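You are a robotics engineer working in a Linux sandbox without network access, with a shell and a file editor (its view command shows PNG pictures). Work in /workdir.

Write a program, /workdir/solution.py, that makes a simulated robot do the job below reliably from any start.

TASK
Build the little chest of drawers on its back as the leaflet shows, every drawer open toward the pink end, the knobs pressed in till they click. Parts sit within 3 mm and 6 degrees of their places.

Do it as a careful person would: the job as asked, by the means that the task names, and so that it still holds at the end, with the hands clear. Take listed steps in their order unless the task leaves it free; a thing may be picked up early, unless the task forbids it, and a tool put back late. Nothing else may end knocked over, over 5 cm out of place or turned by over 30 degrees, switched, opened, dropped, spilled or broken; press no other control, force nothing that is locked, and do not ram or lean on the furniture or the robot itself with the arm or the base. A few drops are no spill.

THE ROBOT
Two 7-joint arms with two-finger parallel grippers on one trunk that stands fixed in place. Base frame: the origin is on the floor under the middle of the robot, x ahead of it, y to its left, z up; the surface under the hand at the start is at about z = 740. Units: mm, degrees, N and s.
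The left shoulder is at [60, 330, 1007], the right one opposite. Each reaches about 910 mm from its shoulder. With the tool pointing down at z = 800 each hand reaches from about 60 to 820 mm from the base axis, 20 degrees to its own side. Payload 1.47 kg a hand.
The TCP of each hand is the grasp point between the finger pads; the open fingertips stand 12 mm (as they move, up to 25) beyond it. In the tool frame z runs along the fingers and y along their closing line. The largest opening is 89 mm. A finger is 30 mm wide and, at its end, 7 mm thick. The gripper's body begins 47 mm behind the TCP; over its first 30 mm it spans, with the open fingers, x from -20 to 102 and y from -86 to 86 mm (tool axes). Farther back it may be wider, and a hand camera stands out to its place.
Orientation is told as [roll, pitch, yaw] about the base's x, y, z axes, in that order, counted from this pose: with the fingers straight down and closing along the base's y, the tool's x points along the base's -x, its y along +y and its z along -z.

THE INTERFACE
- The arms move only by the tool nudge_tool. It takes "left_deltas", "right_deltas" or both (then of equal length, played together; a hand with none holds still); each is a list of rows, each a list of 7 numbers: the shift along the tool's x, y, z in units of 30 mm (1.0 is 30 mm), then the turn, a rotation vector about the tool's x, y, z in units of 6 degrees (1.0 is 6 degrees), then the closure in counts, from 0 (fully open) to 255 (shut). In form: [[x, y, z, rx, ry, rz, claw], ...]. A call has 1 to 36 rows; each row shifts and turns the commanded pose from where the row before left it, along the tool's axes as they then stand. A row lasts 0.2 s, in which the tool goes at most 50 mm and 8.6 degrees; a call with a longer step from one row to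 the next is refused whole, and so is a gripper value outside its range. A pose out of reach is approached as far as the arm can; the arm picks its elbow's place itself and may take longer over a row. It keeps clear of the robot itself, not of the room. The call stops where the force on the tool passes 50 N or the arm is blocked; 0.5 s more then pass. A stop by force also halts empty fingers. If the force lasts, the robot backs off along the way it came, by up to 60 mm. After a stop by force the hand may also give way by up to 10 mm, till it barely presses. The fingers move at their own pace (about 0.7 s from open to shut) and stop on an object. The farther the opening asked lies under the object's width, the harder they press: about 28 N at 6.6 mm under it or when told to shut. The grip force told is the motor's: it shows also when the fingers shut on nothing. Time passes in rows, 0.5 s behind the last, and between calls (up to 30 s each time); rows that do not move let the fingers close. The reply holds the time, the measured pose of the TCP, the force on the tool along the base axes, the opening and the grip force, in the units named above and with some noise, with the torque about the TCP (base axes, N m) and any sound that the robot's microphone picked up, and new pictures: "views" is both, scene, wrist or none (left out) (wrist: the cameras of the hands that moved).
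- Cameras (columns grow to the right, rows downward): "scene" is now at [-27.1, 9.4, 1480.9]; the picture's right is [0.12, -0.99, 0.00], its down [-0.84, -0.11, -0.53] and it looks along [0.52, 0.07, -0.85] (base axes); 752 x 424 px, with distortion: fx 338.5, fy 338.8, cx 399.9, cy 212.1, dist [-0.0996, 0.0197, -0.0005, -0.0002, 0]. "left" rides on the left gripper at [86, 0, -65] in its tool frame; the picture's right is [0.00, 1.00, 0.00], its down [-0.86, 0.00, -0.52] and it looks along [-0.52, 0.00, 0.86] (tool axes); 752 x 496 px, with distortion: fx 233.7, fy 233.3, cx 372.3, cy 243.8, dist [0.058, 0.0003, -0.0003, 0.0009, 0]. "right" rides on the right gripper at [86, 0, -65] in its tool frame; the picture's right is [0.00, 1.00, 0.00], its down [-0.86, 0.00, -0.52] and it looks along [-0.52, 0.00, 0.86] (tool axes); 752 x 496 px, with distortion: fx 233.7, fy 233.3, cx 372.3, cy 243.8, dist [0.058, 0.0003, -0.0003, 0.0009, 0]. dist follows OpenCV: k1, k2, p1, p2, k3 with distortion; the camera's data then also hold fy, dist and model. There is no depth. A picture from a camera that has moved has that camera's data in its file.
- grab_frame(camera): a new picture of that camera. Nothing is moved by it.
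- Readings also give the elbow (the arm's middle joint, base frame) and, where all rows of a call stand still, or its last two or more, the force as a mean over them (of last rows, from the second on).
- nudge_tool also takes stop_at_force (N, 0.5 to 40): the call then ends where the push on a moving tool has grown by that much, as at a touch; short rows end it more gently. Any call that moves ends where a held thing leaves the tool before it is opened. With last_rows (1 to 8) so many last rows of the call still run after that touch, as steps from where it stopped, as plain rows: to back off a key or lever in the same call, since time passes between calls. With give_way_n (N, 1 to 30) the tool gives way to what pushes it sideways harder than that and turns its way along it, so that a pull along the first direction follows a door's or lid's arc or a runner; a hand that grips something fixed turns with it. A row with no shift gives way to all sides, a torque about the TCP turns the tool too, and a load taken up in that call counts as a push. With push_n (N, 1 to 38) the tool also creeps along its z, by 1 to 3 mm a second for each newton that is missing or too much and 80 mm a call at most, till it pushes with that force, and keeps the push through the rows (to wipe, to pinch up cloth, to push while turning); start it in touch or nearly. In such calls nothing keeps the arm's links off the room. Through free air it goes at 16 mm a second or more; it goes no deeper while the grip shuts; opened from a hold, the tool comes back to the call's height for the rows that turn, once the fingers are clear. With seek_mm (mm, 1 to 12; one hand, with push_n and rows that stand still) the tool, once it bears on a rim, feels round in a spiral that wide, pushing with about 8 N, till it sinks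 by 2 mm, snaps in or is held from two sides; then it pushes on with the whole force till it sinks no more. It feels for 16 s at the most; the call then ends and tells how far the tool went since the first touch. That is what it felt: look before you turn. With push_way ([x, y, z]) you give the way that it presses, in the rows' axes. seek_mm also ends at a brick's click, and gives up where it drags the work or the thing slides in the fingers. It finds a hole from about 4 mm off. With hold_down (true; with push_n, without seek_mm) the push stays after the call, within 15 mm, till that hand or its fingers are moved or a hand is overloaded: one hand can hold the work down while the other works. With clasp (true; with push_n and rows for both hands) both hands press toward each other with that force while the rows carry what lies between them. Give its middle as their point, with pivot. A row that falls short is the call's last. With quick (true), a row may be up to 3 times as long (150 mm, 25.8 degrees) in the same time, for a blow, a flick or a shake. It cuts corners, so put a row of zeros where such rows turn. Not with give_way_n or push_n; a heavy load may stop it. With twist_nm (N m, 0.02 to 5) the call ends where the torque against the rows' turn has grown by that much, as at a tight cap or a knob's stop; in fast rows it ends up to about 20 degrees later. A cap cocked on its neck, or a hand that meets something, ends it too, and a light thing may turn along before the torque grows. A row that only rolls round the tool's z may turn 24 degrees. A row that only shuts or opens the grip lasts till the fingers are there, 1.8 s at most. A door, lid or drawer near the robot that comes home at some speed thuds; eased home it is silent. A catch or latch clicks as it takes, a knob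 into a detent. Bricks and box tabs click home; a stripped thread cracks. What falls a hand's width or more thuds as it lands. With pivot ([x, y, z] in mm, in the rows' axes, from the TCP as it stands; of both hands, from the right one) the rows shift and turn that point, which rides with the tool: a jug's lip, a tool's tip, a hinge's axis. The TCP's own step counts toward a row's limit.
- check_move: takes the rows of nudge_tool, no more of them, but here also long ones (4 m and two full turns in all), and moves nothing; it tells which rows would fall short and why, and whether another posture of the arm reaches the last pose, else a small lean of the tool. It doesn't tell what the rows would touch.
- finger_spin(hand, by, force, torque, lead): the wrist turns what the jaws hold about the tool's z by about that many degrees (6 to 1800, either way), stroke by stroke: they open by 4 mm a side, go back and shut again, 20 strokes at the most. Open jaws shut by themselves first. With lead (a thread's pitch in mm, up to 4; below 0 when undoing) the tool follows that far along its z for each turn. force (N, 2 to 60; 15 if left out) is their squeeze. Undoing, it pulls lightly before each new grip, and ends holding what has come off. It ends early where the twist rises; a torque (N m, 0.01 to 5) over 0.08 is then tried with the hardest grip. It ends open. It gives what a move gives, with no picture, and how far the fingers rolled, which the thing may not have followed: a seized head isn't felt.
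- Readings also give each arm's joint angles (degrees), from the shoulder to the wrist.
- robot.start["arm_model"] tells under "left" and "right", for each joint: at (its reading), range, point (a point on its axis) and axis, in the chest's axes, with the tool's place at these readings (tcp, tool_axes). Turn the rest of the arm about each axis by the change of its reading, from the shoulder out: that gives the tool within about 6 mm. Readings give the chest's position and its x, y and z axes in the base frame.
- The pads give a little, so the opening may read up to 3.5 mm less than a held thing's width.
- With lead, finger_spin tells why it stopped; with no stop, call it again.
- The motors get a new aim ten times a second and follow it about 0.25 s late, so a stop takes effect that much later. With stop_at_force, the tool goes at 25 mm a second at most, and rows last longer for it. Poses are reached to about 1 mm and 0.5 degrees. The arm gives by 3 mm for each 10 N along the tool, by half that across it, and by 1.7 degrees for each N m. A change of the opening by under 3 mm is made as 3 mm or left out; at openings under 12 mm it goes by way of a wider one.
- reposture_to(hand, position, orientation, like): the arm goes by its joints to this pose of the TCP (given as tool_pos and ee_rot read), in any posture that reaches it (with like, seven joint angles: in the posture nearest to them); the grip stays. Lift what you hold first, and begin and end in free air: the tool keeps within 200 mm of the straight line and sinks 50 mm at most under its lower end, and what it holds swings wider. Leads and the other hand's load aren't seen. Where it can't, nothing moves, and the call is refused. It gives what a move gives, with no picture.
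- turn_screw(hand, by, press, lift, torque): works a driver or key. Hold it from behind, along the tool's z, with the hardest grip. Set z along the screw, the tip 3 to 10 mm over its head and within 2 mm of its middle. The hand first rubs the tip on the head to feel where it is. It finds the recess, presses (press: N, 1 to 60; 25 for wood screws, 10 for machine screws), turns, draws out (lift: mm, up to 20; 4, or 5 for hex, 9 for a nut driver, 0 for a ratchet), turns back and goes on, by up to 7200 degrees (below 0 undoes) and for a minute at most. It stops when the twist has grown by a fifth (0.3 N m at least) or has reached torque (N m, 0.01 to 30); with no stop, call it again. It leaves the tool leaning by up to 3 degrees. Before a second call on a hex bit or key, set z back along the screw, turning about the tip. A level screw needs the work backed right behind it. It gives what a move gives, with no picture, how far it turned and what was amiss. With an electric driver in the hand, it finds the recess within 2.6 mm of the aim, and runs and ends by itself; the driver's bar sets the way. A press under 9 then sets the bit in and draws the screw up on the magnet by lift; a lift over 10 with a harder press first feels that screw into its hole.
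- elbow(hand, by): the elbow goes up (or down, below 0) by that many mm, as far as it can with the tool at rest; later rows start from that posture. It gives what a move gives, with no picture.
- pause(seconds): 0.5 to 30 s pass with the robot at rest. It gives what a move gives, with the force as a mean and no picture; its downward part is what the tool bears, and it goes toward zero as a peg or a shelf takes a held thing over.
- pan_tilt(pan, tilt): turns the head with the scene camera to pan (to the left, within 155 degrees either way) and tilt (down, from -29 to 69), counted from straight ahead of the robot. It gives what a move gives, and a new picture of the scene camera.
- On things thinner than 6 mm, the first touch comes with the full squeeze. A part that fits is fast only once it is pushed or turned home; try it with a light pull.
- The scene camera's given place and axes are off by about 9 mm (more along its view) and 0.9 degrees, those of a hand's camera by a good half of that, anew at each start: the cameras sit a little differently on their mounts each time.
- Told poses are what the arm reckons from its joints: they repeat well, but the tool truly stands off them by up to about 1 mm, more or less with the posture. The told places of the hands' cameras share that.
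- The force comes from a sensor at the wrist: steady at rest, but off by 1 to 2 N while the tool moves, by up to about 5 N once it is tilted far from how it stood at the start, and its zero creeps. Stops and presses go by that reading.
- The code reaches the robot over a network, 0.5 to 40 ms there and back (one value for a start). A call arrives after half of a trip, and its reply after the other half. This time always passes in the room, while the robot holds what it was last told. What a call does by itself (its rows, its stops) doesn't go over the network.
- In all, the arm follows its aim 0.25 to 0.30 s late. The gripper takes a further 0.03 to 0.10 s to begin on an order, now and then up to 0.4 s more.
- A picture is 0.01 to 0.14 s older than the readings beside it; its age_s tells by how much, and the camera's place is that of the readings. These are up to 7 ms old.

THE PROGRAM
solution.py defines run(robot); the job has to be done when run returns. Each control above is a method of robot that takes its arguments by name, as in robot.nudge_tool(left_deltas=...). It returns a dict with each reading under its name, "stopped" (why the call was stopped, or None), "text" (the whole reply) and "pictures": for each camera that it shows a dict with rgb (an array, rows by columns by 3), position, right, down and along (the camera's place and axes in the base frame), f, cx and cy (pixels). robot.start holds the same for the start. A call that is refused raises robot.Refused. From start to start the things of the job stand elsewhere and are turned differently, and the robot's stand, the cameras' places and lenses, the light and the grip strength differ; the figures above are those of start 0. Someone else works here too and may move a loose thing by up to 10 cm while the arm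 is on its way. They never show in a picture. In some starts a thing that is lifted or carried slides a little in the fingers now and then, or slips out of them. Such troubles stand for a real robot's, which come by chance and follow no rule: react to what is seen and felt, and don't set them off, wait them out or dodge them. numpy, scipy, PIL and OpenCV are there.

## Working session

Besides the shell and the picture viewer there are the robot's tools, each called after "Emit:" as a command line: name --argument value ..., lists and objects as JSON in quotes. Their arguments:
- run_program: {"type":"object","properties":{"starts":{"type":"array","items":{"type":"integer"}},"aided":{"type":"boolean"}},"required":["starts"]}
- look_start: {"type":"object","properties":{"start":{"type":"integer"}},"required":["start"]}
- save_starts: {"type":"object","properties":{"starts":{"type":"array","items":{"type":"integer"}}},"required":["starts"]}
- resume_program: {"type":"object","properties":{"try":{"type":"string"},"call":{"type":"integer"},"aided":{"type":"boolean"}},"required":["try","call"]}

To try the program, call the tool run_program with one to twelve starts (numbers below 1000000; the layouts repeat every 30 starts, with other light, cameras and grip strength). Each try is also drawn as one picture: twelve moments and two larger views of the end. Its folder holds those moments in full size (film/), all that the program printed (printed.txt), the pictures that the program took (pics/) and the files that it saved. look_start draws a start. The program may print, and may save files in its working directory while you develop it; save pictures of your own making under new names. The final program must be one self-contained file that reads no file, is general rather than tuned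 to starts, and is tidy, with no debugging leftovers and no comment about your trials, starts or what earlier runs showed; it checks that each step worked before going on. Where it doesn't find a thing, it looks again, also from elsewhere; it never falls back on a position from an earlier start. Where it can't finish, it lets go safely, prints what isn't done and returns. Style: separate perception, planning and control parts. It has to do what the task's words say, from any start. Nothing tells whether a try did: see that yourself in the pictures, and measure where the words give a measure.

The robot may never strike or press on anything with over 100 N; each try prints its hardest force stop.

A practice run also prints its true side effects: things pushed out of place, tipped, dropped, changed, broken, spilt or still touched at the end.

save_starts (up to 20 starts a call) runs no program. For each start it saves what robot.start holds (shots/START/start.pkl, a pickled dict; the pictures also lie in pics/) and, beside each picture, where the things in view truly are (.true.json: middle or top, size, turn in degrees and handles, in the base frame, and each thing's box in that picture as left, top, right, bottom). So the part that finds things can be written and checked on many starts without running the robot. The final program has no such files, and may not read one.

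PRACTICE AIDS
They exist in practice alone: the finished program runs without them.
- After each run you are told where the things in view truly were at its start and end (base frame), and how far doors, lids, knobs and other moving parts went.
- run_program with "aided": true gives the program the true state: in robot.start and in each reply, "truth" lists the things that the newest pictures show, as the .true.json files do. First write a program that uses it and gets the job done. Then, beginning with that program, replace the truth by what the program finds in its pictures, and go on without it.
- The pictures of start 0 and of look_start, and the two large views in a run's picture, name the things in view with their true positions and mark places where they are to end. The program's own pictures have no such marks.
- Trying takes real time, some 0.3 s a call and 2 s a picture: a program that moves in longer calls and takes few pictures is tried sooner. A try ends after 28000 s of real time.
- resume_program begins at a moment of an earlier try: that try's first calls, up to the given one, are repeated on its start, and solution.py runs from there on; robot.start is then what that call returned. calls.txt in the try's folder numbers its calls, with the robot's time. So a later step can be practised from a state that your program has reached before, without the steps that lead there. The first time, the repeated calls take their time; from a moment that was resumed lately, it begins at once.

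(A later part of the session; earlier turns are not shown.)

```bash
cd /workdir && cat src/90_job.py src/25_world.py; sed -n 1,140p src/20_models.py
```

```text
# ======================================================================================
# The job
# ======================================================================================

PATIENCE = 20    # so many failed steps and detours may be spent on one part before it is given up
SETBACKS = Failed, ArithmeticError, ValueError, cv2.error    # a fit may also break down on a hopeless picture


class Job:
    """Builds the parts in, in the leaflet's order."""

    def __init__(self, robot):
        self.rig, self.world = Rig(robot), World()
        motion = MotionPlanner(self.world, self.rig.hands)
        self.planner, self.scout = MovePlanner(self.world, motion), Scout(self.rig, self.world, motion)
        self.fitter, self.move, self.concern = Fitter(self.scout), None, None

    @property
    def _held(self):
        return self.move.hand.load if self.move else None

    def _plan(self, things):
        """The next move. A part that has given trouble may be in the others' way, so it is tried first."""
        if self._held:
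            return self.planner.onward(self._held, self.move.hand, self.move.grip) or \
                self.planner.putting_away(self._held, self.move.hand, self.move.grip)
        known = [t for t in things if not t.lost]
        return self.planner.next_move([t for t in known if 0 < t.troubles < 3]) or self.planner.next_move(known)

    def _step(self, things):
        """One search or one move. `concern` is the thing that a failure counts against."""
        missing = [t for t in things if t.lost and (t.troubles < 3 or all(other.lost for other in things))]
        if self.world.base.lost:
            self.concern = self.world.base
            self.scout.look_for(self.concern)
        elif missing and not self._held:
            self.concern = missing[0]
            self.scout.look_for(self.concern)
            self.fitter.adopt(self.concern)
        else:
            self.concern = self._held or min((t for t in things if not t.lost), key=lambda t: t.troubles)
            move = self._plan(things)
            if move is None:
                self.concern.lost = not self._held
                self.concern.troubles += 2
                raise Failed(f"no hand can bring the {self.concern} to its place")
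            self.move, self.concern = move, move.thing
            self.fitter.carry_out(move)

    def _stage(self, kind):
        """Builds in all parts of one kind and inspects the chest. Tells whether that is done."""
        kinds = ["knob"] if kind == "knob" else list(ENTRY)
        while self.world.base.troubles < PATIENCE and (not self._held or self._held.troubles < PATIENCE):
            earliest = next((parts for parts in map(self.world.loose, ENTRY) if parts), [])
            pending = earliest if earliest and list(ENTRY).index(earliest[0].kind) <= list(ENTRY).index(kind) else []
            things = [t for t in pending if t.troubles < PATIENCE]
            if pending and not things:
                return False
            try:
                if things or self.world.base.lost:
                    self._step(things)
                else:
                    self.concern = self.world.base
                    self.fitter.inspect(*kinds)
                    return True
            except SETBACKS as failure:
                print("Setback:", failure)
                self.concern.troubles += 1
                if self.move:
                    self.fitter.withdraw(self.move)
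        return False

    def build(self):
        """Tells whether the chest is complete."""
        self.scout.survey()
        for kind in ENTRY:
            if kind == "knob":
                self.scout.survey_knobs()
            if not self._stage(kind):
                return False
        return True

    def clear_away(self):
        """Sets down what is still held, and takes the hands away."""
        for _ in range(6):
            move = self._held and self.planner.putting_away(self._held, self.move.hand, self.move.grip)
            if move:
                with contextlib.suppress(*SETBACKS):
                    self.fitter.carry_out(move)
        if self._held:
            self.fitter.leave_below(self.move)
        for hand in self.scout.motion.parking:
            self.scout.park(hand)


def run(robot):
    job, complete = Job(robot), False
    try:
        complete = job.build()
    except SETBACKS as failure:
        print("Stopped:", failure)
    try:
        job.clear_away()
    except SETBACKS as failure:
        print("The hands may not be clear:", failure)
    if complete:
        print("The chest is built.")
    else:
        loose = ", ".join(str(thing) for thing in job.world.loose(*ENTRY))
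        print(f"Not built in: {loose}." if loose else "The last check of the chest failed.")


class Thing:
    """A part of the kit. `place` is its pose in the back's axes once it is built in; `lost` if its pose is stale.

    `troubles` counts the steps with it that failed, `missed` lists the grips that failed as it lies or is held,
    and `shoves` the tool's poses from which it was to be slid along."""

    def __init__(self, kind, frame, colour=None, lost=False):
        self.kind, self.pose, self.colour, self.place = kind, frame, colour, None
        self.shape, self.lost, self.troubles, self.missed, self.shoves = SHAPES[kind], lost, 0, [], []

    def __str__(self):
        return f"{self.colour} {self.kind}" if self.kind == "drawer" else self.kind

    @property
    def middle(self):
        return apply(self.pose, self.shape.middle)

    @property
    def skin(self):
        return apply(self.pose, self.shape.skin)


class World:
    """What is known of the room: the parts, the wall and leaflets, and the low clutter on the table."""

    def __init__(self):
        self.things = [Thing(kind, np.eye(4), colour, lost=True) for kind, colour, count in KIT for _ in range(count)]
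        self.find("back")[0].place = np.eye(4)
        self.rack = self.find("rack")[0]
        self.extent, self.fixtures, self.clutter = None, Boxes(), None

    def on_table(self, points, margin=0.0):
        x0, x1, y0, y1 = np.array(self.extent) + margin * np.array([1, -1, 1, -1])
        return (points[..., 0] > x0) & (points[..., 0] < x1) & (points[..., 1] > y0) & (points[..., 1] < y1)

    def find(self, kind):
        return [t for t in self.things if t.kind == kind]

    def loose(self, *kinds):
        return [t for t in self.things if t.kind in kinds and t.place is None]

    @property
    def chest(self):
        """The back and all that is built into it."""
        return [t for t in self.things if t.place is not None]

    @property
    def base(self):
        """The part from which the chest's places are reckoned: the sleeve once it is in, until then the back."""
        return next(t for t in self.find("sleeve") + self.find("back") if t.place is not None)

    def seat(self, place):
        """The pose of a place of the chest."""
        return self.base.pose @ inverse(self.base.place) @ place

    def places_for(self, thing):
        """The free places of the chest that a part may take, in the back's axes."""
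        if thing.kind == "drawer":
            places = [shift(x, ROWS[thing.colour], FLOOR) for x in (-COLUMN, COLUMN)]
        elif thing.kind == "knob":
            places = [shift(x, y, FLOOR + DEPTH + KNOB_COLLAR) @ turn(z=yaw)
                      for x in (-COLUMN, COLUMN) for y in ROWS.values() for yaw in range(0, 360, 15)]
        elif thing.kind == "cross divider":
            places = [flat_pose(0, y, FLOOR, yaw) for y in (-ROW / 2, ROW / 2) for yaw in (0, 180)]
        else:
            places = [flat_pose(0, 0, FLOOR, yaw) for yaw in ((0, 180) if thing.kind == "sleeve" else (90, -90))]
        taken = [t.place for t in self.chest if t.kind == thing.kind]
        return [place for place in places if all(np.linalg.norm((place - other)[:2, 3]) > 10 for other in taken)]

    def place_reached(self, thing):
        """The free place that a loose part has sunk so far into that it can be pressed home; None if there is none."""
        proud = 3.0 if thing.kind == "sleeve" else 0.55 * ENTRY[thing.kind]
        for place in self.places_for(thing):
            offset = inverse(self.seat(place)) @ thing.pose
            aside, askew = np.linalg.norm(offset[:2, 3]), np.linalg.norm(rotation_vector(offset))
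            if aside < 3 and askew < 8 and offset[2, 3] < proud:
                return place
        return None

    def solids(self, skip=(), coarse=False, near=None, above=-math.inf):
        """The boxes of the things, or their hulls if `coarse`; only of those near a point and above a height."""
        boxes = Boxes()
        for thing in self.things:
            if thing not in skip and not thing.lost and (near is None or np.linalg.norm(thing.middle - near) < 260):
                hull = thing.shape.hull.moved(thing.pose)
                if thing.middle[2] + np.abs(thing.pose[2, :3]) @ thing.shape.half > above:
                    boxes += hull if coarse else thing.shape.boxes.moved(thing.pose)
        return boxes

    def beside(self, thing, reach):
        """The hulls of the things and the fixtures within reach of a thing, but for what is built into the sleeve."""
        inner = [t for t in self.chest if t.kind not in ("back", "sleeve")]
        boxes = self.solids([thing, *inner], coarse=True) + self.fixtures
        near = [Boxes([frame], [half]).distance(thing.skin).min() < reach
                for frame, half in zip(boxes.frames, boxes.halves)]
        return Boxes(boxes.frames[near], boxes.halves[near])

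    def distance(self, points, solids, clutter=True):
        """How far each point is from the given solids, the fixtures and the clutter."""
        flat = points.reshape(-1, 3)
        result = (solids + self.fixtures).distance(flat)
        if clutter and self.clutter is not None:
            result = np.minimum(result, self.clutter.distance(flat))
        return result.reshape(points.shape[:-1])

# ======================================================================================
# Models: the parts of the kit, the gripper and the arm
# ======================================================================================

TABLE = 740.0            # height of the work surface
DEPTH = 60.0             # height of the sleeve, the dividers and the drawers
FLOOR = 3.0              # thickness of the back's floor
RACK_FLOOR = 6.0         # the dividers stand this far over the table in their rack
RACK_PITCH = 36.5        # and this far apart
COLUMN, ROW = 29.5, 43.0  # the cells' middles lie at +-COLUMN, and at 0 and +-ROW
SLOTS = {"long divider": ((-ROW / 2, ROW / 2), (DEPTH / 2, DEPTH)), "cross divider": ((0,), (0, DEPTH / 2))}
ROWS = {"pink": -ROW, "white": 0.0, "teal": ROW}    # drawers open toward -y, the pink end

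# A knob as (height, radius) pairs, from the head's top to the peg's tip; the head's middle is at 0.
KNOB_PROFILE = np.array([(4.5, 6.0), (3.5, 7.0), (-4.5, 7.0), (-6.3, 3.2), (-9.5, 3.2), (-9.5, 5.3), (-11.5, 5.3),
                         (-11.5, 2.1), (-16.7, 2.1), (-17.5, 1.4)])
KNOB_RADIUS, KNOB_TOP, KNOB_COLLAR, KNOB_TIP = 7.0, 4.5, 11.5, 17.5

KIT = [("back", None, 1), ("sleeve", None, 1), ("drawer", "pink", 2), ("drawer", "teal", 2), ("drawer", "white", 2),
       ("long divider", None, 1), ("cross divider", None, 2), ("knob", None, 6), ("rack", None, 1), ("strip", None, 1)]
# The kinds of part in the leaflet's order, and how high over its seat each is when it first meets the chest
ENTRY = {"sleeve": 13.0, "long divider": DEPTH, "cross divider": DEPTH, "drawer": DEPTH, "knob": KNOB_TIP - KNOB_COLLAR}


def loop(a, b, z):
    corners = [(a, b, z), (-a, b, z), (-a, -b, z), (a, -b, z)]
    return list(zip(corners, corners[1:] + corners[:1]))


def posts(a, b, z0, z1):
    return [((i * a, j * b, z0), (i * a, j * b, z1)) for i in (1, -1) for j in (1, -1)]


def wire_box(a, b, z0, z1):
    return loop(a, b, z0) + loop(a, b, z1) + posts(a, b, z0, z1)


def walls(a, b, inner_a, inner_b, z0, z1):
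    return Boxes.spanning((inner_a, a, -b, b, z0, z1), (-a, -inner_a, -b, b, z0, z1),
                          (-a, a, inner_b, b, z0, z1), (-a, a, -b, -inner_b, z0, z1))


class Shape:
    """A part's solid as boxes, its straight edges as points with directions, and convex pieces for its silhouette.

    `skin` holds points on its surface, and `core` points within its pieces."""

    def __init__(self, boxes, lines, spacing=3.0, coarseness=12.0, pieces=None):
        self.boxes = boxes
        self.skin = boxes.surface(coarseness)
        self.hull = Boxes.spanning(np.c_[self.skin.min(0), self.skin.max(0)].ravel())
        self.middle, self.half = self.hull.frames[0, :3, 3], self.hull.halves[0]
        self.pieces = self.hull.corners() if pieces is None else pieces
        shares = 0.5 + 0.45 * np.cos(np.outer(np.arange(1, 41), (0.8192, 0.671, 0.5497)) % 1 * math.pi)
        self.core = np.array([low + share * (high - low) for share, low, high in zip(
            shares, itertools.cycle(self.pieces.min(1)), itertools.cycle(self.pieces.max(1)))])
        self.points, self.tangents = np.zeros((0, 3)), np.zeros((0, 3))
        for start, end in np.array(lines, float).reshape(-1, 2, 3):
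            length, way = np.linalg.norm(end - start), unit(end - start)
            count = max(1, int((length - 3) / spacing))
            steps = 1.5 + (np.arange(count) + 0.5) / count * (length - 3)
            self.points = np.vstack([self.points, start + steps[:, None] * way])
            self.tangents = np.vstack([self.tangents, np.tile(way, (count, 1))])


def back_shape():
    boxes = walls(65.9, 71.5, 63.1, 68.7, 0, 16) + Boxes.spanning((-65.9, 65.9, -71.5, 71.5, 0, FLOOR))
    return Shape(boxes, wire_box(65.9, 71.5, 0, 16) + loop(63.1, 68.7, 16) + loop(63.1, 68.7, FLOOR))


def sleeve_shape():
    """A blue wall, lined with panels; the gaps between the panels are the grooves."""
    boxes, lines = walls(62.45, 68, 59.45, 65, 0, DEPTH), wire_box(62.45, 68, 0, DEPTH)
    for side in (1, -1):
        panels = [(side * 59.45, side * 57.6, a, b) for a, b in ((-65, -23.6), (-19.4, 19.4), (23.6, 65))]
        panels += [(a, b, side * 65, side * 63.15) for a, b in ((-57.6, -2.1), (2.1, 57.6))]
        for x0, x1, y0, y1 in panels:
            boxes += Boxes.spanning((x0, x1, y0, y1, 0, DEPTH))
            lengthwise = abs(y1 - y0) > abs(x1 - x0)
            outer, inner = (((x0, y0), (x0, y1)), ((x1, y0), (x1, y1))) if lengthwise else \
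                (((x0, y0), (x1, y0)), ((x0, y1), (x1, y1)))
            lines += [[(*p, z) for p in ends] for ends, z in ((outer, DEPTH), (inner, DEPTH), (inner, 0))]
            lines += [((*p, 0), (*p, DEPTH)) for p in inner if min(abs(p[0]), abs(p[1])) < 30]
    return Shape(boxes, lines, pieces=walls(62.45, 68, 57.6, 63.15, 0, DEPTH).corners())


def divider_shape(length, slots, slot_span):
    """A board along x with slots at the given places, each over the given heights."""
    half, (z0, z1) = length / 2, slot_span
    cuts = [-half] + [s + d for s in slots for d in (-2.1, 2.1)] + [half]
    open_z, shut_z = (DEPTH, 0) if z1 == DEPTH else (0, DEPTH)
    boxes = Boxes.spanning((-half, half, -1.5, 1.5, shut_z, z0 + z1 - open_z))
    lines = posts(half, 1.5, 0, DEPTH) + [((-half, y, shut_z), (half, y, shut_z)) for y in (-1.5, 1.5)]
    lines += [((x, -1.5, z), (x, 1.5, z)) for x in (-half, half) for z in (0, DEPTH)] * 4
    for a, b in zip(cuts[::2], cuts[1::2]):
        boxes += Boxes.spanning((a, b, -1.5, 1.5, z0, z1))
        lines += [((a, y, open_z), (b, y, open_z)) for y in (-1.5, 1.5)]
    lines += [((x, y, z0 + 3), (x, y, z1 - 3)) for x in cuts[1:-1] for y in (-1.5, 1.5)]
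    return Shape(boxes, lines)


def drawer_shape():
    """A box that stands on its rear end, with its knob hole on top and its open side toward -y."""
    a, b, wall, front, bevel = 27.0, 19.0, 2.4, 4.0, 0.2
    boxes = Boxes.spanning((-a, a, -b, b, DEPTH - front, DEPTH), (-a, a, -b, b, 0, wall),
                           (-a, a, b - wall, b, 0, DEPTH),
                           (-a, wall - a, -b, b, 0, DEPTH), (a - wall, a, -b, b, 0, DEPTH))
    mouth = [(a - wall, -b, wall), (a - wall, -b, DEPTH - front), (wall - a, -b, DEPTH - front), (wall - a, -b, wall)]
    lines = wire_box(a - bevel, b - bevel, bevel, DEPTH - bevel) + list(zip(mouth, mouth[1:] + mouth[:1]))
    return Shape(boxes.grown(-bevel), lines, 2.0)


def knob_shape():
    angles = np.radians(np.arange(0, 360, 18))
    rings = [np.c_[r * np.cos(angles), r * np.sin(angles), np.full(len(angles), z)] for z, r in KNOB_PROFILE]
    boxes = Boxes.spanning((-7, 7, -7, 7, -4.5, 4.5), (-5, 5, -5, 5, -11.5, -4.5), (-2, 2, -2, 2, -17.5, -11.5))
    return Shape(boxes, [], coarseness=7.0, pieces=np.array([np.vstack(pair) for pair in zip(rings, rings[1:])]))


SHAPES = {
    "back": back_shape(),
    "sleeve": sleeve_shape(),
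    "long divider": divider_shape(129, *SLOTS["long divider"]),
    "cross divider": divider_shape(118, *SLOTS["cross divider"]),
    "drawer": drawer_shape(),
    "knob": knob_shape(),
    "rack": Shape(Boxes.spanning((-45, 45, -56.5, 56.5, 0, 20)), []),
    "strip": Shape(Boxes.spanning((-110, 110, -18, 18, 0, 12)), wire_box(110, 18, 0, 12)),
}

DIVIDERS = ("long divider", "cross divider")

WIDEST = 89.0


def fingertip(opening):
    """How far the fingertips stand beyond the TCP."""
    return float(np.interp(opening, (0, 14, 19, 33, 47, 68, 89), (24.2, 25, 25, 24.5, 23, 18.9, 12)))
```

```bash
cd /workdir && cat dev/base.py dev/vt.py dev/sv.py dev/hdr.py dev/mk.sh; cat runs/074_start189/pics/130_right.json; ls -d runs/* | wc -l; ls -d runs/* | tail -75 | tr '\n' ' '; nproc
```

```text
import glob,sys,pickle,json,time,os
os.chdir('/workdir')
for _f in sorted(glob.glob('src/*.py')): exec(compile(open(_f).read(),_f,'exec'))
sys.path.insert(0,'dev'); import vt
np.set_printoptions(suppress=True,precision=2,linewidth=170)
def overlay(p,items,k=2,box=None,gamma=1):
    im=cv2.resize(p.rgb,None,fx=k,fy=k,interpolation=cv2.INTER_CUBIC)
    if gamma!=1: im=(255*(im/255.)**gamma).astype(np.uint8)
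    for it in items:
        if isinstance(it,np.ndarray): uv=p.project(it);col=(255,255,0)
        else: o=Outline(p,*it);uv=p.project(apply(it[1],o.points));col=(255,0,0)
        for u in uv: cv2.circle(im,(int(round((u[0]+.5)*k-.5)),int(round((u[1]+.5)*k-.5))),1 if k>2 else 0,col,-1)
    if box: im=im[box[1]*k:box[3]*k,box[0]*k:box[2]*k]
    return im
def box_edges(B,sp=2):
    out=[]
    for F,h in zip(B.frames,B.halves):
        for a,b in np.array(wire_box(h[0],h[1],-h[2],h[2])):
            out.append(apply(F,np.linspace(a,b,int(np.linalg.norm(a-b)/sp)+2)))
    return np.concatenate(out)
def grid(ims,n):
    h=max(i.shape[0] for i in ims);w=max(i.shape[1] for i in ims)
    ims=[np.pad(i,((0,h-i.shape[0]),(0,w-i.shape[1]),(0,0))) for i in ims]
    ims=ims+[ims[0]*0]*(-len(ims)%n)
    return np.vstack([np.hstack(ims[i:i+n]) for i in range(0,len(ims),n)])
exec(open('dev/x_common.py').read())
def load_run(d):
    """pictures of a run in the order taken, with fresh cameras"""
    log,extra=pickle.load(open(d+'/log.pkl','rb'));cams={k:Camera() for k in ('scene','left','right')};out=[]
    files=[(f[:-5],np.array(json.load(open(f))['position'])) for f in sorted(glob.glob(d+'/pics/*.json')) if 'true' not in f]
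    k=0
    for e in log:
        c=[i for i,(f,p) in enumerate(files) if np.abs(p-e['position']).max()<.06 and (i>=k or 'pics/000' in f)]
        if not c: out.append(None);continue
        f=files[c[0]][0];k=max(k,c[0]+1);name=f.split('_')[-1]
        p=Picture(vt.load(f),cams[name],e['tool'],Boxes(*e['screens']));p.name=name;p.file=f;p.logged=e['correction'];p.index=len(out);out.append(p)
    return out,cams,extra
PCOL=dict(table=(0,90,0),pink=(255,100,200),white=(255,255,255),teal=(0,220,220),blue=(40,40,255),board=(200,180,120),brass=(255,60,0),gold=(255,220,0))
def paintview(p):
    h,w=p.rgb.shape[:2];px=np.stack(np.meshgrid(np.arange(w),np.arange(h)),-1).astype(np.float32);o=np.zeros((h,w,3))
    for k,c in PCOL.items():
        m=p.painted(px,[k])[...,None];o=o*(1-m)+m*c
    return o.astype(np.uint8)
def load_cal(d):
    P,cams,tr=load_run(d);c,th=pickle.load(open(d+'/cal.pkl','rb'))
    for k in c: cams[k].correction=c[k]
    w=World();w.things=[Thing(k,F,col) for k,col,F in th];return P,cams,w
import numpy as np, cv2, json, pickle
def load(path):
    c=json.load(open(path+'.json')); c={k:(np.array(v) if isinstance(v,list) else v) for k,v in c.items()}
    c['rgb']=cv2.imread(path+'.png')[:,:,::-1].copy(); return c
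def proj(c,P):
    R=np.array([c['right'],c['down'],c['along']]); Q=(np.asarray(P,float)-c['position'])@R.T
    x=Q[...,0]/Q[...,2];y=Q[...,1]/Q[...,2];k1,k2,p1,p2,k3=c['dist'];r2=x*x+y*y;g=1+k1*r2+k2*r2*r2+k3*r2**3
    return np.stack([c['f']*(x*g+2*p1*x*y+p2*(r2+2*x*x))+c['cx'],c['fy']*(y*g+p1*(r2+2*y*y)+2*p2*x*y)+c['cy']],-1)
def rect(c,z,x0,x1,y0,y1,s):
    X,Y=np.meshgrid(np.arange(x1,x0,-s),np.arange(y1,y0,-s),indexing='ij')
    uv=proj(c,np.stack([X,Y,np.full(X.shape,z)],-1)).astype(np.float32)
    return cv2.remap(c['rgb'],uv[...,0],uv[...,1],cv2.INTER_CUBIC)
def save(n,im): cv2.imwrite(n,np.ascontiguousarray(im[:,:,::-1]))
# replays the survey on a run's raw pictures
exec(open('/workdir/dev/tmp_t1.py').read().split('\n')[0])
import resource
_P,_=open_run('runs/051_start133');_ref={n:_P[i] for n,i in (('scene',3),('left',4),('right',9))}
_ST=list(pickle.load(open('runs/051_start133/state.pkl','rb'))['states'].values())[0]['readings']
def replay(run):
    fs=[f[:-5] for f in sorted(glob.glob(f'runs/{run}/pics/*.json'),key=lambda f:(int(os.path.basename(f).split('_')[0]),f)) if 'true' not in f]
    job=Job(FR(_ST));cams=dict(scene=job.rig.head,left=job.rig.hands[0].camera,right=job.rig.hands[1].camera)
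    def pic(f):
        n=f.split('_')[-1];p=Picture(vt.load(f),cams[n]);r=_ref[n];p.index=os.path.basename(f)
        if n=='scene': p.screens=r.screens
        else: p.tool=p.told@inverse(r.told)@r.tool;p.screens=(finger_boxes(89)+PALM).grown(1.0).moved(p.tool)
        return p
    rest=iter(fs[4:14]);s=job.scout
    job.rig.first_pictures=lambda:[pic(f) for f in (fs[2],fs[0],fs[1])];s.overview=lambda:pic(fs[3]);s.view=lambda *a:[pic(next(rest))]
    job.pic=lambda i:pic([f for f in fs if int(os.path.basename(f).split('_')[0])==i][0])
    s.survey();return job
def rss(): return round(resource.getrusage(0).ru_maxrss/1e3)
exec(open('/workdir/dev/pv.py').read().split("if __name__")[0]+"class FR:"+open('/workdir/dev/pv.py').read().split("class FR:")[1])
#!/bin/bash
# dev build; mk.sh [run key] builds for resuming there and prints the call to resume at
cd /workdir
if [ -n "$1" ]; then
c=$(python3 -c "
import pickle
t=pickle.load(open('runs/$1/state.pkl','rb'))['states'][$2]['readings']['time_s']
print(min((abs(float(l.split()[1])-t),int(l.split()[0])) for l in open('runs/$1/calls.txt') if l.split()[0].isdigit())[1])")
echo "RESUME=('$1',$2,$c)" > dev/x_resume.py; echo call $c; ./build.sh dev/x_resume.py dev/x_common.py dev/x_log.py "${@:3}"; else ./build.sh dev/x_common.py dev/x_log.py "${@:3}"; fi
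{"position": [572.6, -42.5, 962.3], "right": [0.9882, 0.1531, 0.0055], "down": [0.1499, -0.959, -0.2404], "along": [-0.0315, 0.2385, -0.9707], "f": 233.7, "cx": 372.3, "cy": 243.8, "fy": 233.3, "dist": [0.058, 0.0003, -0.0003, 0.0009, 0], "model": "radial", "age_s": 0.037}194
runs/053_start130 runs/053_start131 runs/053_start132 runs/053_start133 runs/053_start134 runs/054_start104 runs/054_start111 runs/054_start114 runs/054_start133 runs/054_start134 runs/054_start97 runs/056_start1003 runs/056_start1004 runs/056_start1008 runs/056_start1009 runs/056_start1011 runs/056_start114 runs/057_start142 runs/057_start143 runs/057_start144 runs/057_start145 runs/057_start146 runs/057_start147 runs/058_start148 runs/058_start149 runs/058_start150 runs/058_start151 runs/058_start152 runs/058_start153 runs/059_start154 runs/059_start155 runs/059_start156 runs/059_start157 runs/059_start158 runs/059_start159 runs/060_start160 runs/060_start161 runs/060_start162 runs/060_start163 runs/060_start164 runs/060_start165 runs/061_start164 runs/062_start164 runs/063_start164 runs/064_start164 runs/065_start164 runs/066_start166 runs/066_start167 runs/066_start168 runs/066_start169 runs/066_start170 runs/066_start171 runs/067_start172 runs/067_start173 runs/067_start174 runs/067_start175 runs/067_start176 runs/067_start177 runs/068_start174 runs/069_start174 runs/070_start178 runs/070_start179 runs/070_start180 runs/070_start181 runs/070_start182 runs/070_start183 runs/071_start179 runs/072_start179 runs/073_start179 runs/074_start184 runs/074_start185 runs/074_start186 runs/074_start187 runs/074_start188 runs/074_start189 2
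```

```bash
cd /workdir && cat src/30_pictures.py; cat dev/x_log.py dev/x_common.py dev/x_resume.py
```

```text
# ======================================================================================
# Perception: pictures, and fitting the edges of a model to them
# ======================================================================================


def sample(image, pixels):
    """The image's values at fractional pixels."""
    flat = np.ascontiguousarray(pixels, np.float32).reshape(-1, 2)
    padded = np.zeros((-(-len(flat) // 1024) * 1024 or 1024, 2), np.float32)
    padded[:len(flat)] = flat
    values = cv2.remap(image, padded.reshape(-1, 1024, 2), None, cv2.INTER_LINEAR, borderMode=cv2.BORDER_REPLICATE)
    return values.reshape(len(padded), -1)[:len(flat)].reshape(pixels.shape[:-1] + image.shape[2:])


# Each paint is a line of hues (log red/green, log blue/green, counted from the table's), with a tolerance
# and the least brightness (log, counted from the table's).
PAINTS = {
    "table": ((0.0, 0.0), (0.0, 0.01), 0.06, -1.6),
    "pink": ((0.5, 0.2), (0.8, 0.27), 0.09, -2.0),
    "white": ((0.17, 0.11), (0.26, 0.11), 0.05, -0.8),
    "teal": ((-0.3, 0.13), (-1.2, 0.22), 0.1, -2.2),
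    "blue": ((0.05, 0.35), (-0.2, 0.9), 0.12, -2.2),
    "board": ((0.23, 0.0), (0.32, -0.07), 0.055, -1.4),
    "gold": ((0.34, -0.26), (0.52, -0.8), 0.08, -1.4),
    "wood": ((0.40, -0.11), (0.56, -0.42), 0.08, -2.0),
    "brass": ((0.22, -0.45), (0.62, -1.9), 0.19, -2.2),
    "mirroring brass": ((-0.25, -0.62), (0.85, -0.58), 0.17, -2.2),
    "glinting brass": ((0.21, -0.08), (0.33, -0.45), 0.08, 0.3),
}


class Camera:
    """What has been learnt about a camera: how it truly sits on its mount, and the table's colour in its pictures."""

    def __init__(self):
        self.correction = np.eye(4)
        self.table_colour = np.log([100.0, 120.0, 101.0])

    def balance(self, logs):
        """Takes the table's colour from a picture that shows enough of it."""
        logs = logs[::4, ::4].reshape(-1, 3)
        hues = logs[:, ::2] - logs[:, 1:2]
        green = (np.abs(hues.sum(1) + 0.36) < 0.15) & (np.abs(hues[:, 0] - hues[:, 1]) < 0.45) & (logs[:, 1] > 3.7)
        if green.mean() > 0.08:
            hue = np.median(hues[green], 0)
            green &= np.linalg.norm(hues - hue, axis=1) < 0.07
            self.table_colour = np.median(logs[green, 1]) + np.insert(np.median(hues[green], 0), 1, 0)


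class Picture:
    """A picture with its camera's pose; `tool` and `screens` are the hand and what it hides."""

    def __init__(self, data, camera, tool=None, screens=None):
        self.rgb = np.asarray(data["rgb"])
        self.camera, self.tool, self.screens = camera, tool, screens or Boxes()
        self.told = rigid(pose(data["position"], np.array([data["right"], data["down"], data["along"]]).T))
        self.focal = np.array([data["f"], data.get("fy", data["f"])], float)
        self.centre = np.array([data["cx"], data["cy"]], float)
        self.dist = np.array(data.get("dist", np.zeros(5)), float)
        self.smooth = cv2.GaussianBlur(self.rgb.astype(np.float32), (0, 0), 0.6)
        logs = np.log(self.smooth + 2)
        camera.balance(logs)
        logs -= camera.table_colour.astype(np.float32)
        self.hues, self.brightness = logs[..., ::2] - logs[..., 1:2], logs.max(2)
        self._tensors, self._robot = {}, None

    @property
    def frame(self):
        return self.told @ self.camera.correction

    @property
    def eye(self):
        return self.frame[:3, 3]

    def project(self, points, frame=None):
        frame = self.frame if frame is None else frame
        local = (np.asarray(points, float) - frame[:3, 3]) @ frame[:3, :3]
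        depth = np.maximum(local[..., 2], 1e-3)
        x, y = np.clip(local[..., 0] / depth, -2.5, 2.5), np.clip(local[..., 1] / depth, -2.5, 2.5)
        k1, k2, p1, p2, k3 = self.dist
        r2 = x * x + y * y
        radial = 1 + r2 * (k1 + r2 * (k2 + r2 * k3))
        bent = np.stack([x * radial + 2 * p1 * x * y + p2 * (r2 + 2 * x * x),
                         y * radial + p1 * (r2 + 2 * y * y) + 2 * p2 * x * y], -1)
        return bent * self.focal + self.centre

    def rays(self, pixels):
        matrix = np.array([[self.focal[0], 0, self.centre[0]], [0, self.focal[1], self.centre[1]], [0, 0, 1]])
        criteria = (cv2.TERM_CRITERIA_COUNT, 25, 0)
        flat = cv2.undistortPointsIter(np.asarray(pixels, float).reshape(-1, 1, 2), matrix, self.dist, None, None,
                                       criteria).reshape(-1, 2)
        return unit(np.c_[flat, np.ones(len(flat))] @ self.frame[:3, :3].T)

    def on_level(self, pixels, height):
        """Where the rays through these pixels meet a level plane."""
        rays = self.rays(pixels)
        return self.eye + rays * ((height - self.eye[2]) / np.minimum(rays[:, 2], -1e-3))[:, None]

    def inside(self, pixels, margin=4):
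        height, width = self.rgb.shape[:2]
        return ((pixels > margin) & (pixels < np.array([width, height]) - 1 - margin)).all(-1)

    def shows(self, points, screens=None):
        """Whether each point is in the picture and hidden neither by the hand nor by the screens."""
        ahead = (points - self.eye) @ self.frame[:3, 2] > 10
        seen = ahead & self.inside(self.project(points))
        for boxes in (self.screens, screens):
            if boxes is not None and seen.any():
                seen[seen] = boxes.reach(self.eye, points[seen]) >= 1
        return seen

    def cover(self, boxes):
        """A mask of the pixels that these boxes fill."""
        mask = np.zeros(self.rgb.shape[:2], np.uint8)
        lattice = np.array(list(itertools.product(np.linspace(-1, 1, 6), repeat=3)))
        for frame, half in zip(boxes.frames, boxes.halves):
            points = apply(frame, lattice * half)
            local = apply(inverse(self.frame), points)
            points = points[local[:, 2] > 0.3 * np.abs(local[:, :2]).max(1) + 2]
            if len(points):
                cv2.fillConvexPoly(mask, cv2.convexHull(np.round(self.project(points)).astype(np.int32)), 1)
        return mask

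    def open_pixels(self, boxes):
        """A mask of the pixels that neither the robot nor these boxes fill."""
        if self._robot is None or self._robot[0] is not self.camera.correction:
            self._robot = self.camera.correction, cv2.dilate(self.cover(self.screens), np.ones((7, 7)))
        mask = (1 - (self._robot[1] | self.cover(boxes))).astype(np.float32)
        mask[[0, 1, -2, -1]] = mask[:, [0, 1, -2, -1]] = 0
        return mask

    def witness(self, points, paints, open_pixels):
        """For each point: how surely the picture has one of the paints there, and whether it is in open view."""
        pixels = self.project(points)
        seen = sample(open_pixels, pixels) * ((points - self.eye) @ self.frame[:3, 2] > 10)
        return self.painted(pixels, paints) * seen, seen

    def painted(self, pixels, paints):
        """How surely each pixel shows one of the paints, from 0 to 1."""
        hues, brightness = sample(self.hues, pixels), sample(self.brightness, pixels)
        result = np.zeros(brightness.shape)
        for paint in paints:
            start, end, tolerance, darkest = PAINTS[paint]
            way, offset = np.subtract(end, start), hues - start
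            distance = np.linalg.norm(offset - np.clip(offset @ way / (way @ way), 0, 1)[..., None] * way, axis=-1)
            result = np.maximum(result, np.clip(np.minimum(3 - 2 * distance / tolerance,
                                                           (brightness - darkest) * 4), 0, 1))
        return result

    def edge_strength(self, pixels, normals, blur=0.0):
        """How plainly an edge across each normal shows at the pixels, or within about `blur` of them; from 0 to 1."""
        if blur not in self._tensors:
            gx, gy = (cv2.Sobel(self.smooth, cv2.CV_32F, dx, 1 - dx, scale=1 / 8) for dx in (1, 0))
            tensor = np.dstack([(gx * gx).sum(2), (gx * gy).sum(2), (gy * gy).sum(2)])
            self._tensors[blur] = cv2.GaussianBlur(tensor, (0, 0), blur) * math.hypot(1, blur) if blur else tensor
        xx, xy, yy = np.moveaxis(sample(self._tensors[blur], pixels), -1, 0)
        nx, ny = normals[..., 0], normals[..., 1]
        across = np.maximum(xx * nx * nx + 2 * xy * nx * ny + yy * ny * ny, 0)
        strength = np.maximum(np.sqrt(across) - np.sqrt(np.maximum(xx + yy - across, 0)), 0)
        return strength / (strength + 8)


class Outline:
    """The edge points of a shape that one picture shows, and where they were found in it."""

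    def __init__(self, picture, shape, frame, screens=None):
        self.picture = picture
        points, tangents = shape.points, shape.tangents
        blocks = shape.boxes.grown(-0.2).moved(frame)
        seen = picture.shows(apply(frame, points), blocks + screens if screens else blocks)
        points, tangents = points[seen], tangents[seen]
        along = picture.project(apply(frame, points + tangents)) - picture.project(apply(frame, points))
        scale = picture.focal[0] / np.linalg.norm(apply(frame, points) - picture.eye, axis=1)
        clear = np.linalg.norm(along, axis=1) > 0.25 * scale
        self.points, self.along = points[clear], unit(along[clear])
        self.normals = self.along[:, ::-1] * (1, -1)
        self.found = self.weights = np.zeros(len(self.points))

    def strength(self, frames):
        """The summed edge strength for each of many poses."""
        return self.picture.edge_strength(self.picture.project(apply_each(frames, self.points)), self.normals).sum(1)

    def match(self, frame, reach):
        """Looks for the edges within `reach` pixels across the model's edges."""
        if not len(self.points):
            return self
        pixels = self.picture.project(apply(frame, self.points))
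        steps = np.arange(-reach - 1, reach + 1.01, 0.5)
        grid = (pixels[:, None, None] + steps[:, None, None] * self.normals[:, None, None]
                + np.array([-1.5, -0.5, 0.5, 1.5])[:, None] * self.along[:, None, None])
        profile = sample(self.picture.smooth, grid).mean(2)
        slope = np.linalg.norm(profile[:, 2:] - profile[:, :-2], axis=2)
        middle = slope[:, 1:-1]
        peaks = (middle >= slope[:, :-2]) & (middle >= slope[:, 2:])
        merit = peaks * np.sqrt(middle) * np.exp(-0.5 * (steps[2:-2] / (0.7 * reach)) ** 2)
        rows, best = np.arange(len(pixels)), merit.argmax(1)
        before, top, after = (slope[rows, best + k] for k in range(3))
        offset = steps[best + 2] + 0.25 * np.clip((after - before) / np.maximum(2 * top - before - after, 1e-6), -1, 1)
        self.found = (pixels * self.normals).sum(1) + offset
        self.weights = peaks[rows, best] * np.clip((top - 2.5) / 8, 0, 1)
        return self

    def errors(self, frame, camera_frame=None):
        """How many pixels each model edge lies off the edge found."""
        return (self.picture.project(apply(frame, self.points), camera_frame) * self.normals).sum(1) - self.found


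def minimise(errors, weights, spread, start=None, rounds=4, tolerance=0.5):
    """Robust least squares on pixel errors; `spread` is how far each unknown may be from zero."""
    spread = np.asarray(spread, float)
    values = np.zeros(len(spread)) if start is None else np.array(start, float)
    free = np.flatnonzero(spread > 0)
    base = errors(values)
    slopes = np.stack([(errors(values + 0.01 * np.eye(len(values))[k]) - base) / 0.01 for k in free], 1)
    step = np.zeros(len(free))
    for _ in range(rounds):
        trust = weights / (1 + ((base + slopes @ step) / tolerance) ** 2)
        normal = slopes.T @ (slopes * trust[:, None]) + np.diag(spread[free] ** -2.0)
        step = -np.linalg.solve(normal, slopes.T @ (trust * base) + values[free] / spread[free] ** 2)
    values[free] += step
    return values


def search_pose(pictures, shape, frame, pivot, ranges, screens=None):
    """The pose with the plainest edges among offsets in the pivot's axes; ranges: {axis: (half span, step)}."""
    outlines = [Outline(p, shape, frame, screens) for p in pictures]
    ticks = [np.arange(-ranges[k][0], ranges[k][0] + 1e-6, ranges[k][1]) if k in ranges else [0.0] for k in range(6)]
    frames = pivot @ twists(np.array(list(itertools.product(*ticks)))) @ inverse(pivot) @ frame
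    batches = np.array_split(frames, len(frames) // 500 + 1)
    merit = sum(np.concatenate([o.strength(b) for b in batches]) for o in outlines if len(o.points))
    return frames[np.argmax(merit)] if np.ndim(merit) else frame


def fit_pose(pictures, shape, frame, pivot, spread, screens=None, prior=None):
    """Refines a pose on the edges, by offsets in the pivot's axes. Gives it with the share of the edges that agree."""
    local = inverse(pivot) @ (frame if prior is None else prior)
    offset = inverse(pivot) @ frame @ inverse(local)
    values = np.r_[offset[:3, 3], rotation_vector(offset)]
    for reach in (2.5, 1.5, 1.5):
        outlines = [Outline(p, shape, frame, screens).match(frame, reach) for p in pictures]
        if sum(len(o.points) for o in outlines) < 12:
            return frame, 0.0
        weights = np.concatenate([o.weights for o in outlines])

        def errors(v, outlines=outlines):
            return np.concatenate([o.errors(pivot @ twist(v) @ local) for o in outlines])

        values = minimise(errors, weights, spread, values)
        frame = pivot @ twist(values) @ local
    return frame, float(np.mean((np.abs(errors(values)) < 0.8) & (weights > 0.15)))

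import time as _time, traceback as _tb
_out=open('dev.txt','w');_state={'rig':None,'n':0,'truth':None,'job':None};SNAP=[]
def note(*a):
    r=_state['rig'];_out.write('%4d %4.0fs cpu%4.0f p%-3d '%(_state['n'],r.readings['time_s'] if r else 0,_time.process_time(),len(LOG)-1)+' '.join(str(x) for x in a)+'\n');_out.flush()
def vec(F): return np.r_[F[:3,3],rotation_vector(F)]
def short(s): return None if not s else s[:75]
_call=Rig.call
def call(self,control,**k):
    _state['rig']=self;_state['n']+=1
    try: r=_call(self,control,**k)
    except Failed as e: _state['n']-=1;note('REFUSED',str(e)[25:90],k.get('hand') and self.readings[k['hand']+'_joint angles'],np.round(k.get('like',0)),np.round(k.get('position',0)),np.round(k.get('orientation',0)));raise
    t=r.get('truth')
    if t: _state['truth']=t['things'] if isinstance(t,dict) else t
    h=re.findall(r"^heard: (.*)",r.get('text',''),re.M)
    if h: note('HEARD',h)
    h=re.findall(r'^(.*(?:leant|struck|rammed|touched|bump).*)$',r.get('text',''),re.M)
    if h: note('LEANT',h)
    if r.get('stopped') and 'as much as was asked' not in r['stopped']: note('STOP',control,r['stopped'][:160])
    return r
Rig.call=call
def terr(thing,F=None):
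    F=thing.pose if F is None else F
    try: c=[t for t in truth_things(_state['truth'] or []) if t.kind==thing.kind and t.colour==thing.colour]
    except Exception: return ''
    if not c: return ''
    m=apply(F,thing.shape.middle);t=min(c,key=lambda t:np.linalg.norm(t.middle-m))
    return 'terr %s %.1f'%(m-t.middle,wrap(yaw_of(F)-yaw_of(t.pose),360 if thing.kind=='drawer' else 180) if thing.kind!='knob' else gap(F,t.pose)[1])
def wrapm(cls,name,fmt,before=None):
    f=getattr(cls,name)
    def g(self,*a,**k):
        b=before(self,*a,**k) if before else None
        r=f(self,*a,**k)
        s=fmt(self,r,b,*a,**k)
        if s: note(s)
        return r
    setattr(cls,name,g)
def snap(tag):
    j=_state['job'];SNAP.append((len(LOG)-1,tag,[(t.kind,t.colour,t.pose.copy(),t.place,t.lost) for t in j.world.things]))
_fit0=Tracker._fit
def _fit1(self,*a,**k):
    r=_fit0(self,*a,**k);_state['merit']=r[1];return r
Tracker._fit=_fit1
wrapm(Tracker,'follow',lambda s,r,b,t,p:(snap('follow'),f'follow {t} {r} m{_state["merit"]:.2f} d{gap(b,t.pose)[0]:.1f}/{gap(b,t.pose)[1]:.1f} {terr(t)} {_state.pop("uneven","")}')[1],lambda s,t,p:t.pose.copy())
wrapm(Tracker,'seek',lambda s,r,b,t,*a:(snap('seek'),f'seek {t} {r} {t.middle} up{t.pose[2,:3]} {terr(t)}')[1])
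wrapm(Tracker,'held_pose',lambda s,r,b,t,p,o:(snap('held'),f'held{len(p)} {t} d{vec(shift(z=-15)@inverse(p[0].tool)@r@inverse(b)@p[0].tool@shift(z=15))} {terr(t,r)}')[1],lambda s,t,p,o:t.pose.copy())
wrapm(Tracker,'height_over_seat',lambda s,r,b,t,p:f'height {t} {r}')
def _pl(s,r,b,t,*a):
    if r is None: return 'PLAN none' if t else None
    G=GRIPS[r.thing.kind]
    return f'PLAN {r.action} {r.thing} {r.thing.middle} {r.hand.side} g{G.index(r.grip) if r.grip in G else "-"} c{r.cost:.1f} '+(f'place {r.place[:2,3]} {yaw_of(r.place):.0f}' if r.place is not None else f'spot {r.spot[:3,3]}')+(f' HANDOVER g{G.index(r.second)}' if r.second else '')
wrapm(MovePlanner,'next_move',_pl);wrapm(MovePlanner,'onward',_pl)
_ff=Tracker._fit_freely
def _ff1(self,*a):
    r=_ff(self,*a);_state.setdefault('free',[]).append(round(float(r[1]),2));return r
Tracker._fit_freely=_ff1
wrapm(Tracker,'seek_anyhow',lambda s,r,b,t,p,n,re:(snap('anyhow'),f'anyhow {t} {r} {t.middle} up{t.pose[2,:3]} {terr(t)} P{[x.index for x in p]} near{n.round()} {_state.pop("free",0)}')[1])
_fu=face_unevenness
def face_unevenness(p,F,side,sc):
    r=_fu(p,F,side,sc)
    if r is not None: _state.setdefault('uneven',set()).add(round(r,3))
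    return r
def _mv(s,r,b,*t,**k):
    if 'stop_at_force' in k: return f'  guard {k["stop_at_force"]} {"stop" if r else "free"} err{err(s,t[-1])} F{s.force}'
wrapm(Hand,'move',_mv)
wrapm(Hand,'press',lambda s,r,b,f,**k:f'  press {f} {k} d{s.tool[:3,3]-b} F{s.force}',lambda s,*a,**k:s.tool[:3,3])
wrapm(Hand,'set_opening',lambda s,r,b,o:f'  shut {s.opening} g{s._reading("finger_force")}' if o<b-3 and (o==0 or s._reading('finger_force')>3) else None,lambda s,o:s.opening)
wrapm(Scout,'travel',lambda s,r,b,h,t,*a,**k:f'  at {h.side} {t[:3,3].round()} q{h.joints.round()}' if a else None)
_cal=calibrate_on_holes
def calibrate_on_holes(p,d):
    r=_cal(p,d);note('calibrated',r,[vec(c.correction) for c in dict.fromkeys(x.camera for x in p)]);return r
_F=Failed.__init__
def _Fi(self,m):
    _F(self,m)
    if 'was refused' not in m: note('FAILED',m[:200]);snap('failed')
Failed.__init__=_Fi
_J=Job.__init__
def _Ji(self,robot): _J(self,robot);_state['job']=self
Job.__init__=_Ji
STATES={}
def cams_of(j): return dict(scene=j.rig.head,left=j.rig.hands[0].camera,right=j.rig.hands[1].camera)
def save_state(j):
    w=j.world;m=j.scout.motion
    STATES[_state['n']]=dict(things=[(t.kind,t.colour,t.pose.copy(),t.place,t.lost) for t in w.things],cams={k:(c.correction,c.table_colour) for k,c in cams_of(j).items()},
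        hands=[(h.aim,h.claw,m.parking[h]) for h in j.rig.hands],nviews=len(CL)-1,readings={k:v for k,v in j.rig.readings.items() if k not in('pictures','truth')})
CL=[]
wrapm(Clutter,'add',lambda s,r,b,*a:CL.append((np.packbits(s.bare>0.6),s.seen.copy())))
def plain_views(j): return CL
_st=Job._step
def _step(self,*a,**k):
    if all(h.load is None for h in self.rig.hands): save_state(self);note('STATE',_state['n'])
    try: return _st(self,*a,**k)
    except (ArithmeticError,ValueError,cv2.error): note('Error',_tb.format_exc());raise
Job._step=_step
if 'RESUME' in globals():
    _S=pickle.load(open(f'/workdir/runs/{RESUME[0]}/state.pkl','rb'));_R=_S['states'][RESUME[1]];_state['n']=RESUME[2]
    _Ri=Rig.__init__
    def _Ri2(self,robot):
        class W:
            start=_R['readings'];Refused=robot.Refused
            def __getattr__(s,k): return getattr(robot,k)
        _Ri(self,W());_state['rig']=self
    Rig.__init__=_Ri2
    def _restore(self):
        j=_state['job'];w=j.world;cams=cams_of(j)
        for t,(k,c,F,pl,lost) in zip(w.things,_R['things']): t.pose,t.place,t.lost=F,pl,lost
        if not any(x[0]=='rack' for x in _R['things']):
            D=[F for k,c,F,pl,lost in _S['states'][min(_S['states'])]['things'] if k in DIVIDERS];w.rack.pose=flat_pose(*np.mean(D,0)[:2,3],TABLE,yaw_of(D[0]));w.rack.lost=False
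        w.extent=_S['extent'];w.fixtures=Boxes(*_S['fixtures'])
        for h,(aim,claw,park) in zip(j.rig.hands,_R['hands']): h.aim,h.claw=aim,claw;self.motion.parking[h]=park
        for k,c in cams.items(): c.correction,c.table_colour=_R['cams'][k]
        c=w.clutter=Clutter([],w);b,c.seen=_S['views'][_R['nviews']];c.bare[:]=np.unpackbits(b)[:c.bare.size].reshape(c.bare.shape)
        w.clutter.add([],w)
    Scout.survey=_restore
_stage0=Job._stage
def _stage1(self,kind):
    if 'RESUME' in globals() and not self.world.loose(kind) and not _state.get('began'): return True
    _state['began']=True
    return _stage0(self,kind) and kind!=globals().get('STOP_AFTER')
Job._stage=_stage1
_run=run
def run(robot):
    try: _run(robot)
    except Exception: note(_tb.format_exc());print('EXC',_tb.format_exc()[-300:])
    finally:
        w=_state['job'].world;note('END',__import__('resource').getrusage(0).ru_maxrss//1000,'MB',[str(t) for t in w.things if t.place is None])
        pickle.dump(dict(states=STATES,views=plain_views(_state['job']),extent=w.extent,fixtures=(w.fixtures.frames,w.fixtures.halves)),open('state.pkl','wb'))
        dump_log(dict(snap=SNAP,extent=w.extent,fixtures=(w.fixtures.frames,w.fixtures.halves),clutter=None if w.clutter is None else w.clutter.field.astype(np.float16)))

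import pickle
np.set_printoptions(suppress=True,precision=2,linewidth=200)
KINDS={'gold chest back':'back','blue chest sleeve':'sleeve','two-slot divider':'long divider','one-slot divider':'cross divider','drawer knob':'knob'}
def truth_things(items):
    out=[]
    for t in items:
        c=np.array(t['centre'],float);n=t['name']
        if n=='drawer knob':
            a=rotation((0,0,t['yaw']))[:,0];F=pose(c-6.5*a,np.array([UP,np.cross(-a,UP),-a]).T);out.append(Thing('knob',F))
        elif n in KINDS or n.endswith('little drawer'):
            k=KINDS.get(n,'drawer');out.append(Thing(k,flat_pose(c[0],c[1],c[2]-t['size'][2]/2,t['yaw']),n.split()[0] if k=='drawer' else None))
    return out
def truth_world(items):
    w=World();w.things=[];seen=set()
    for t in truth_things(items):
        key=tuple(np.round(t.middle))
        if key not in seen: seen.add(key);w.things.append(t)
    l=w.find('long divider');x0,y0=l[0].pose[:2,3] if l else (489,300)
    w.fixtures=Boxes.spanning((-400,1400,y0+180,y0+400,0,2500),(x0+39,x0+79,y0-520,y0-302,740,752))+Boxes.spanning((0,200,-203,203,0,290)).moved(shift(x0+130,y0-142,740)@turn(y=25))
    return w
def travel(pl,h,target,also=()):
    q,c=pl.stance(h,[target,*also],h.opening,h.cargo)
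    if q is None: print('no stance',h.side,target[:3,3]);return False
    r=pl.route(h,q)
    if r is None: print('no route');return False
    t0=h.rig.readings['time_s']
    for k,j in enumerate(r):
        s=h.reposture(j,target if k==len(r)-1 else None)
        if s or np.abs(h.joints-j).max()>4: print('  rep',s,j,h.joints-j)
    print(h.side,'at',target[:3,3],'q',np.round(q),'cost %.1f'%c,'n',len(r),'dt %.1f'%(h.rig.readings['time_s']-t0))
    return True
def err(h,T=None):
    T=h.aim if T is None else T
    return np.r_[h.tool[:3,3]-T[:3,3],rotation_vector(h.tool[:3,:3]@T[:3,:3].T)]
LOG=[]
_init=Picture.__init__
def _logged(self,data,camera,tool=None,screens=None):
    _init(self,data,camera,tool,screens);self.index=len(LOG)
    LOG.append(dict(position=np.array(data['position']),tool=tool,screens=(self.screens.frames,self.screens.halves),correction=camera.correction.copy()))
def dump_log(extra=None): pickle.dump((LOG,extra),open('log.pkl','wb'))
Picture.__init__=_logged
RESUME=('071_start179',569,655)
```

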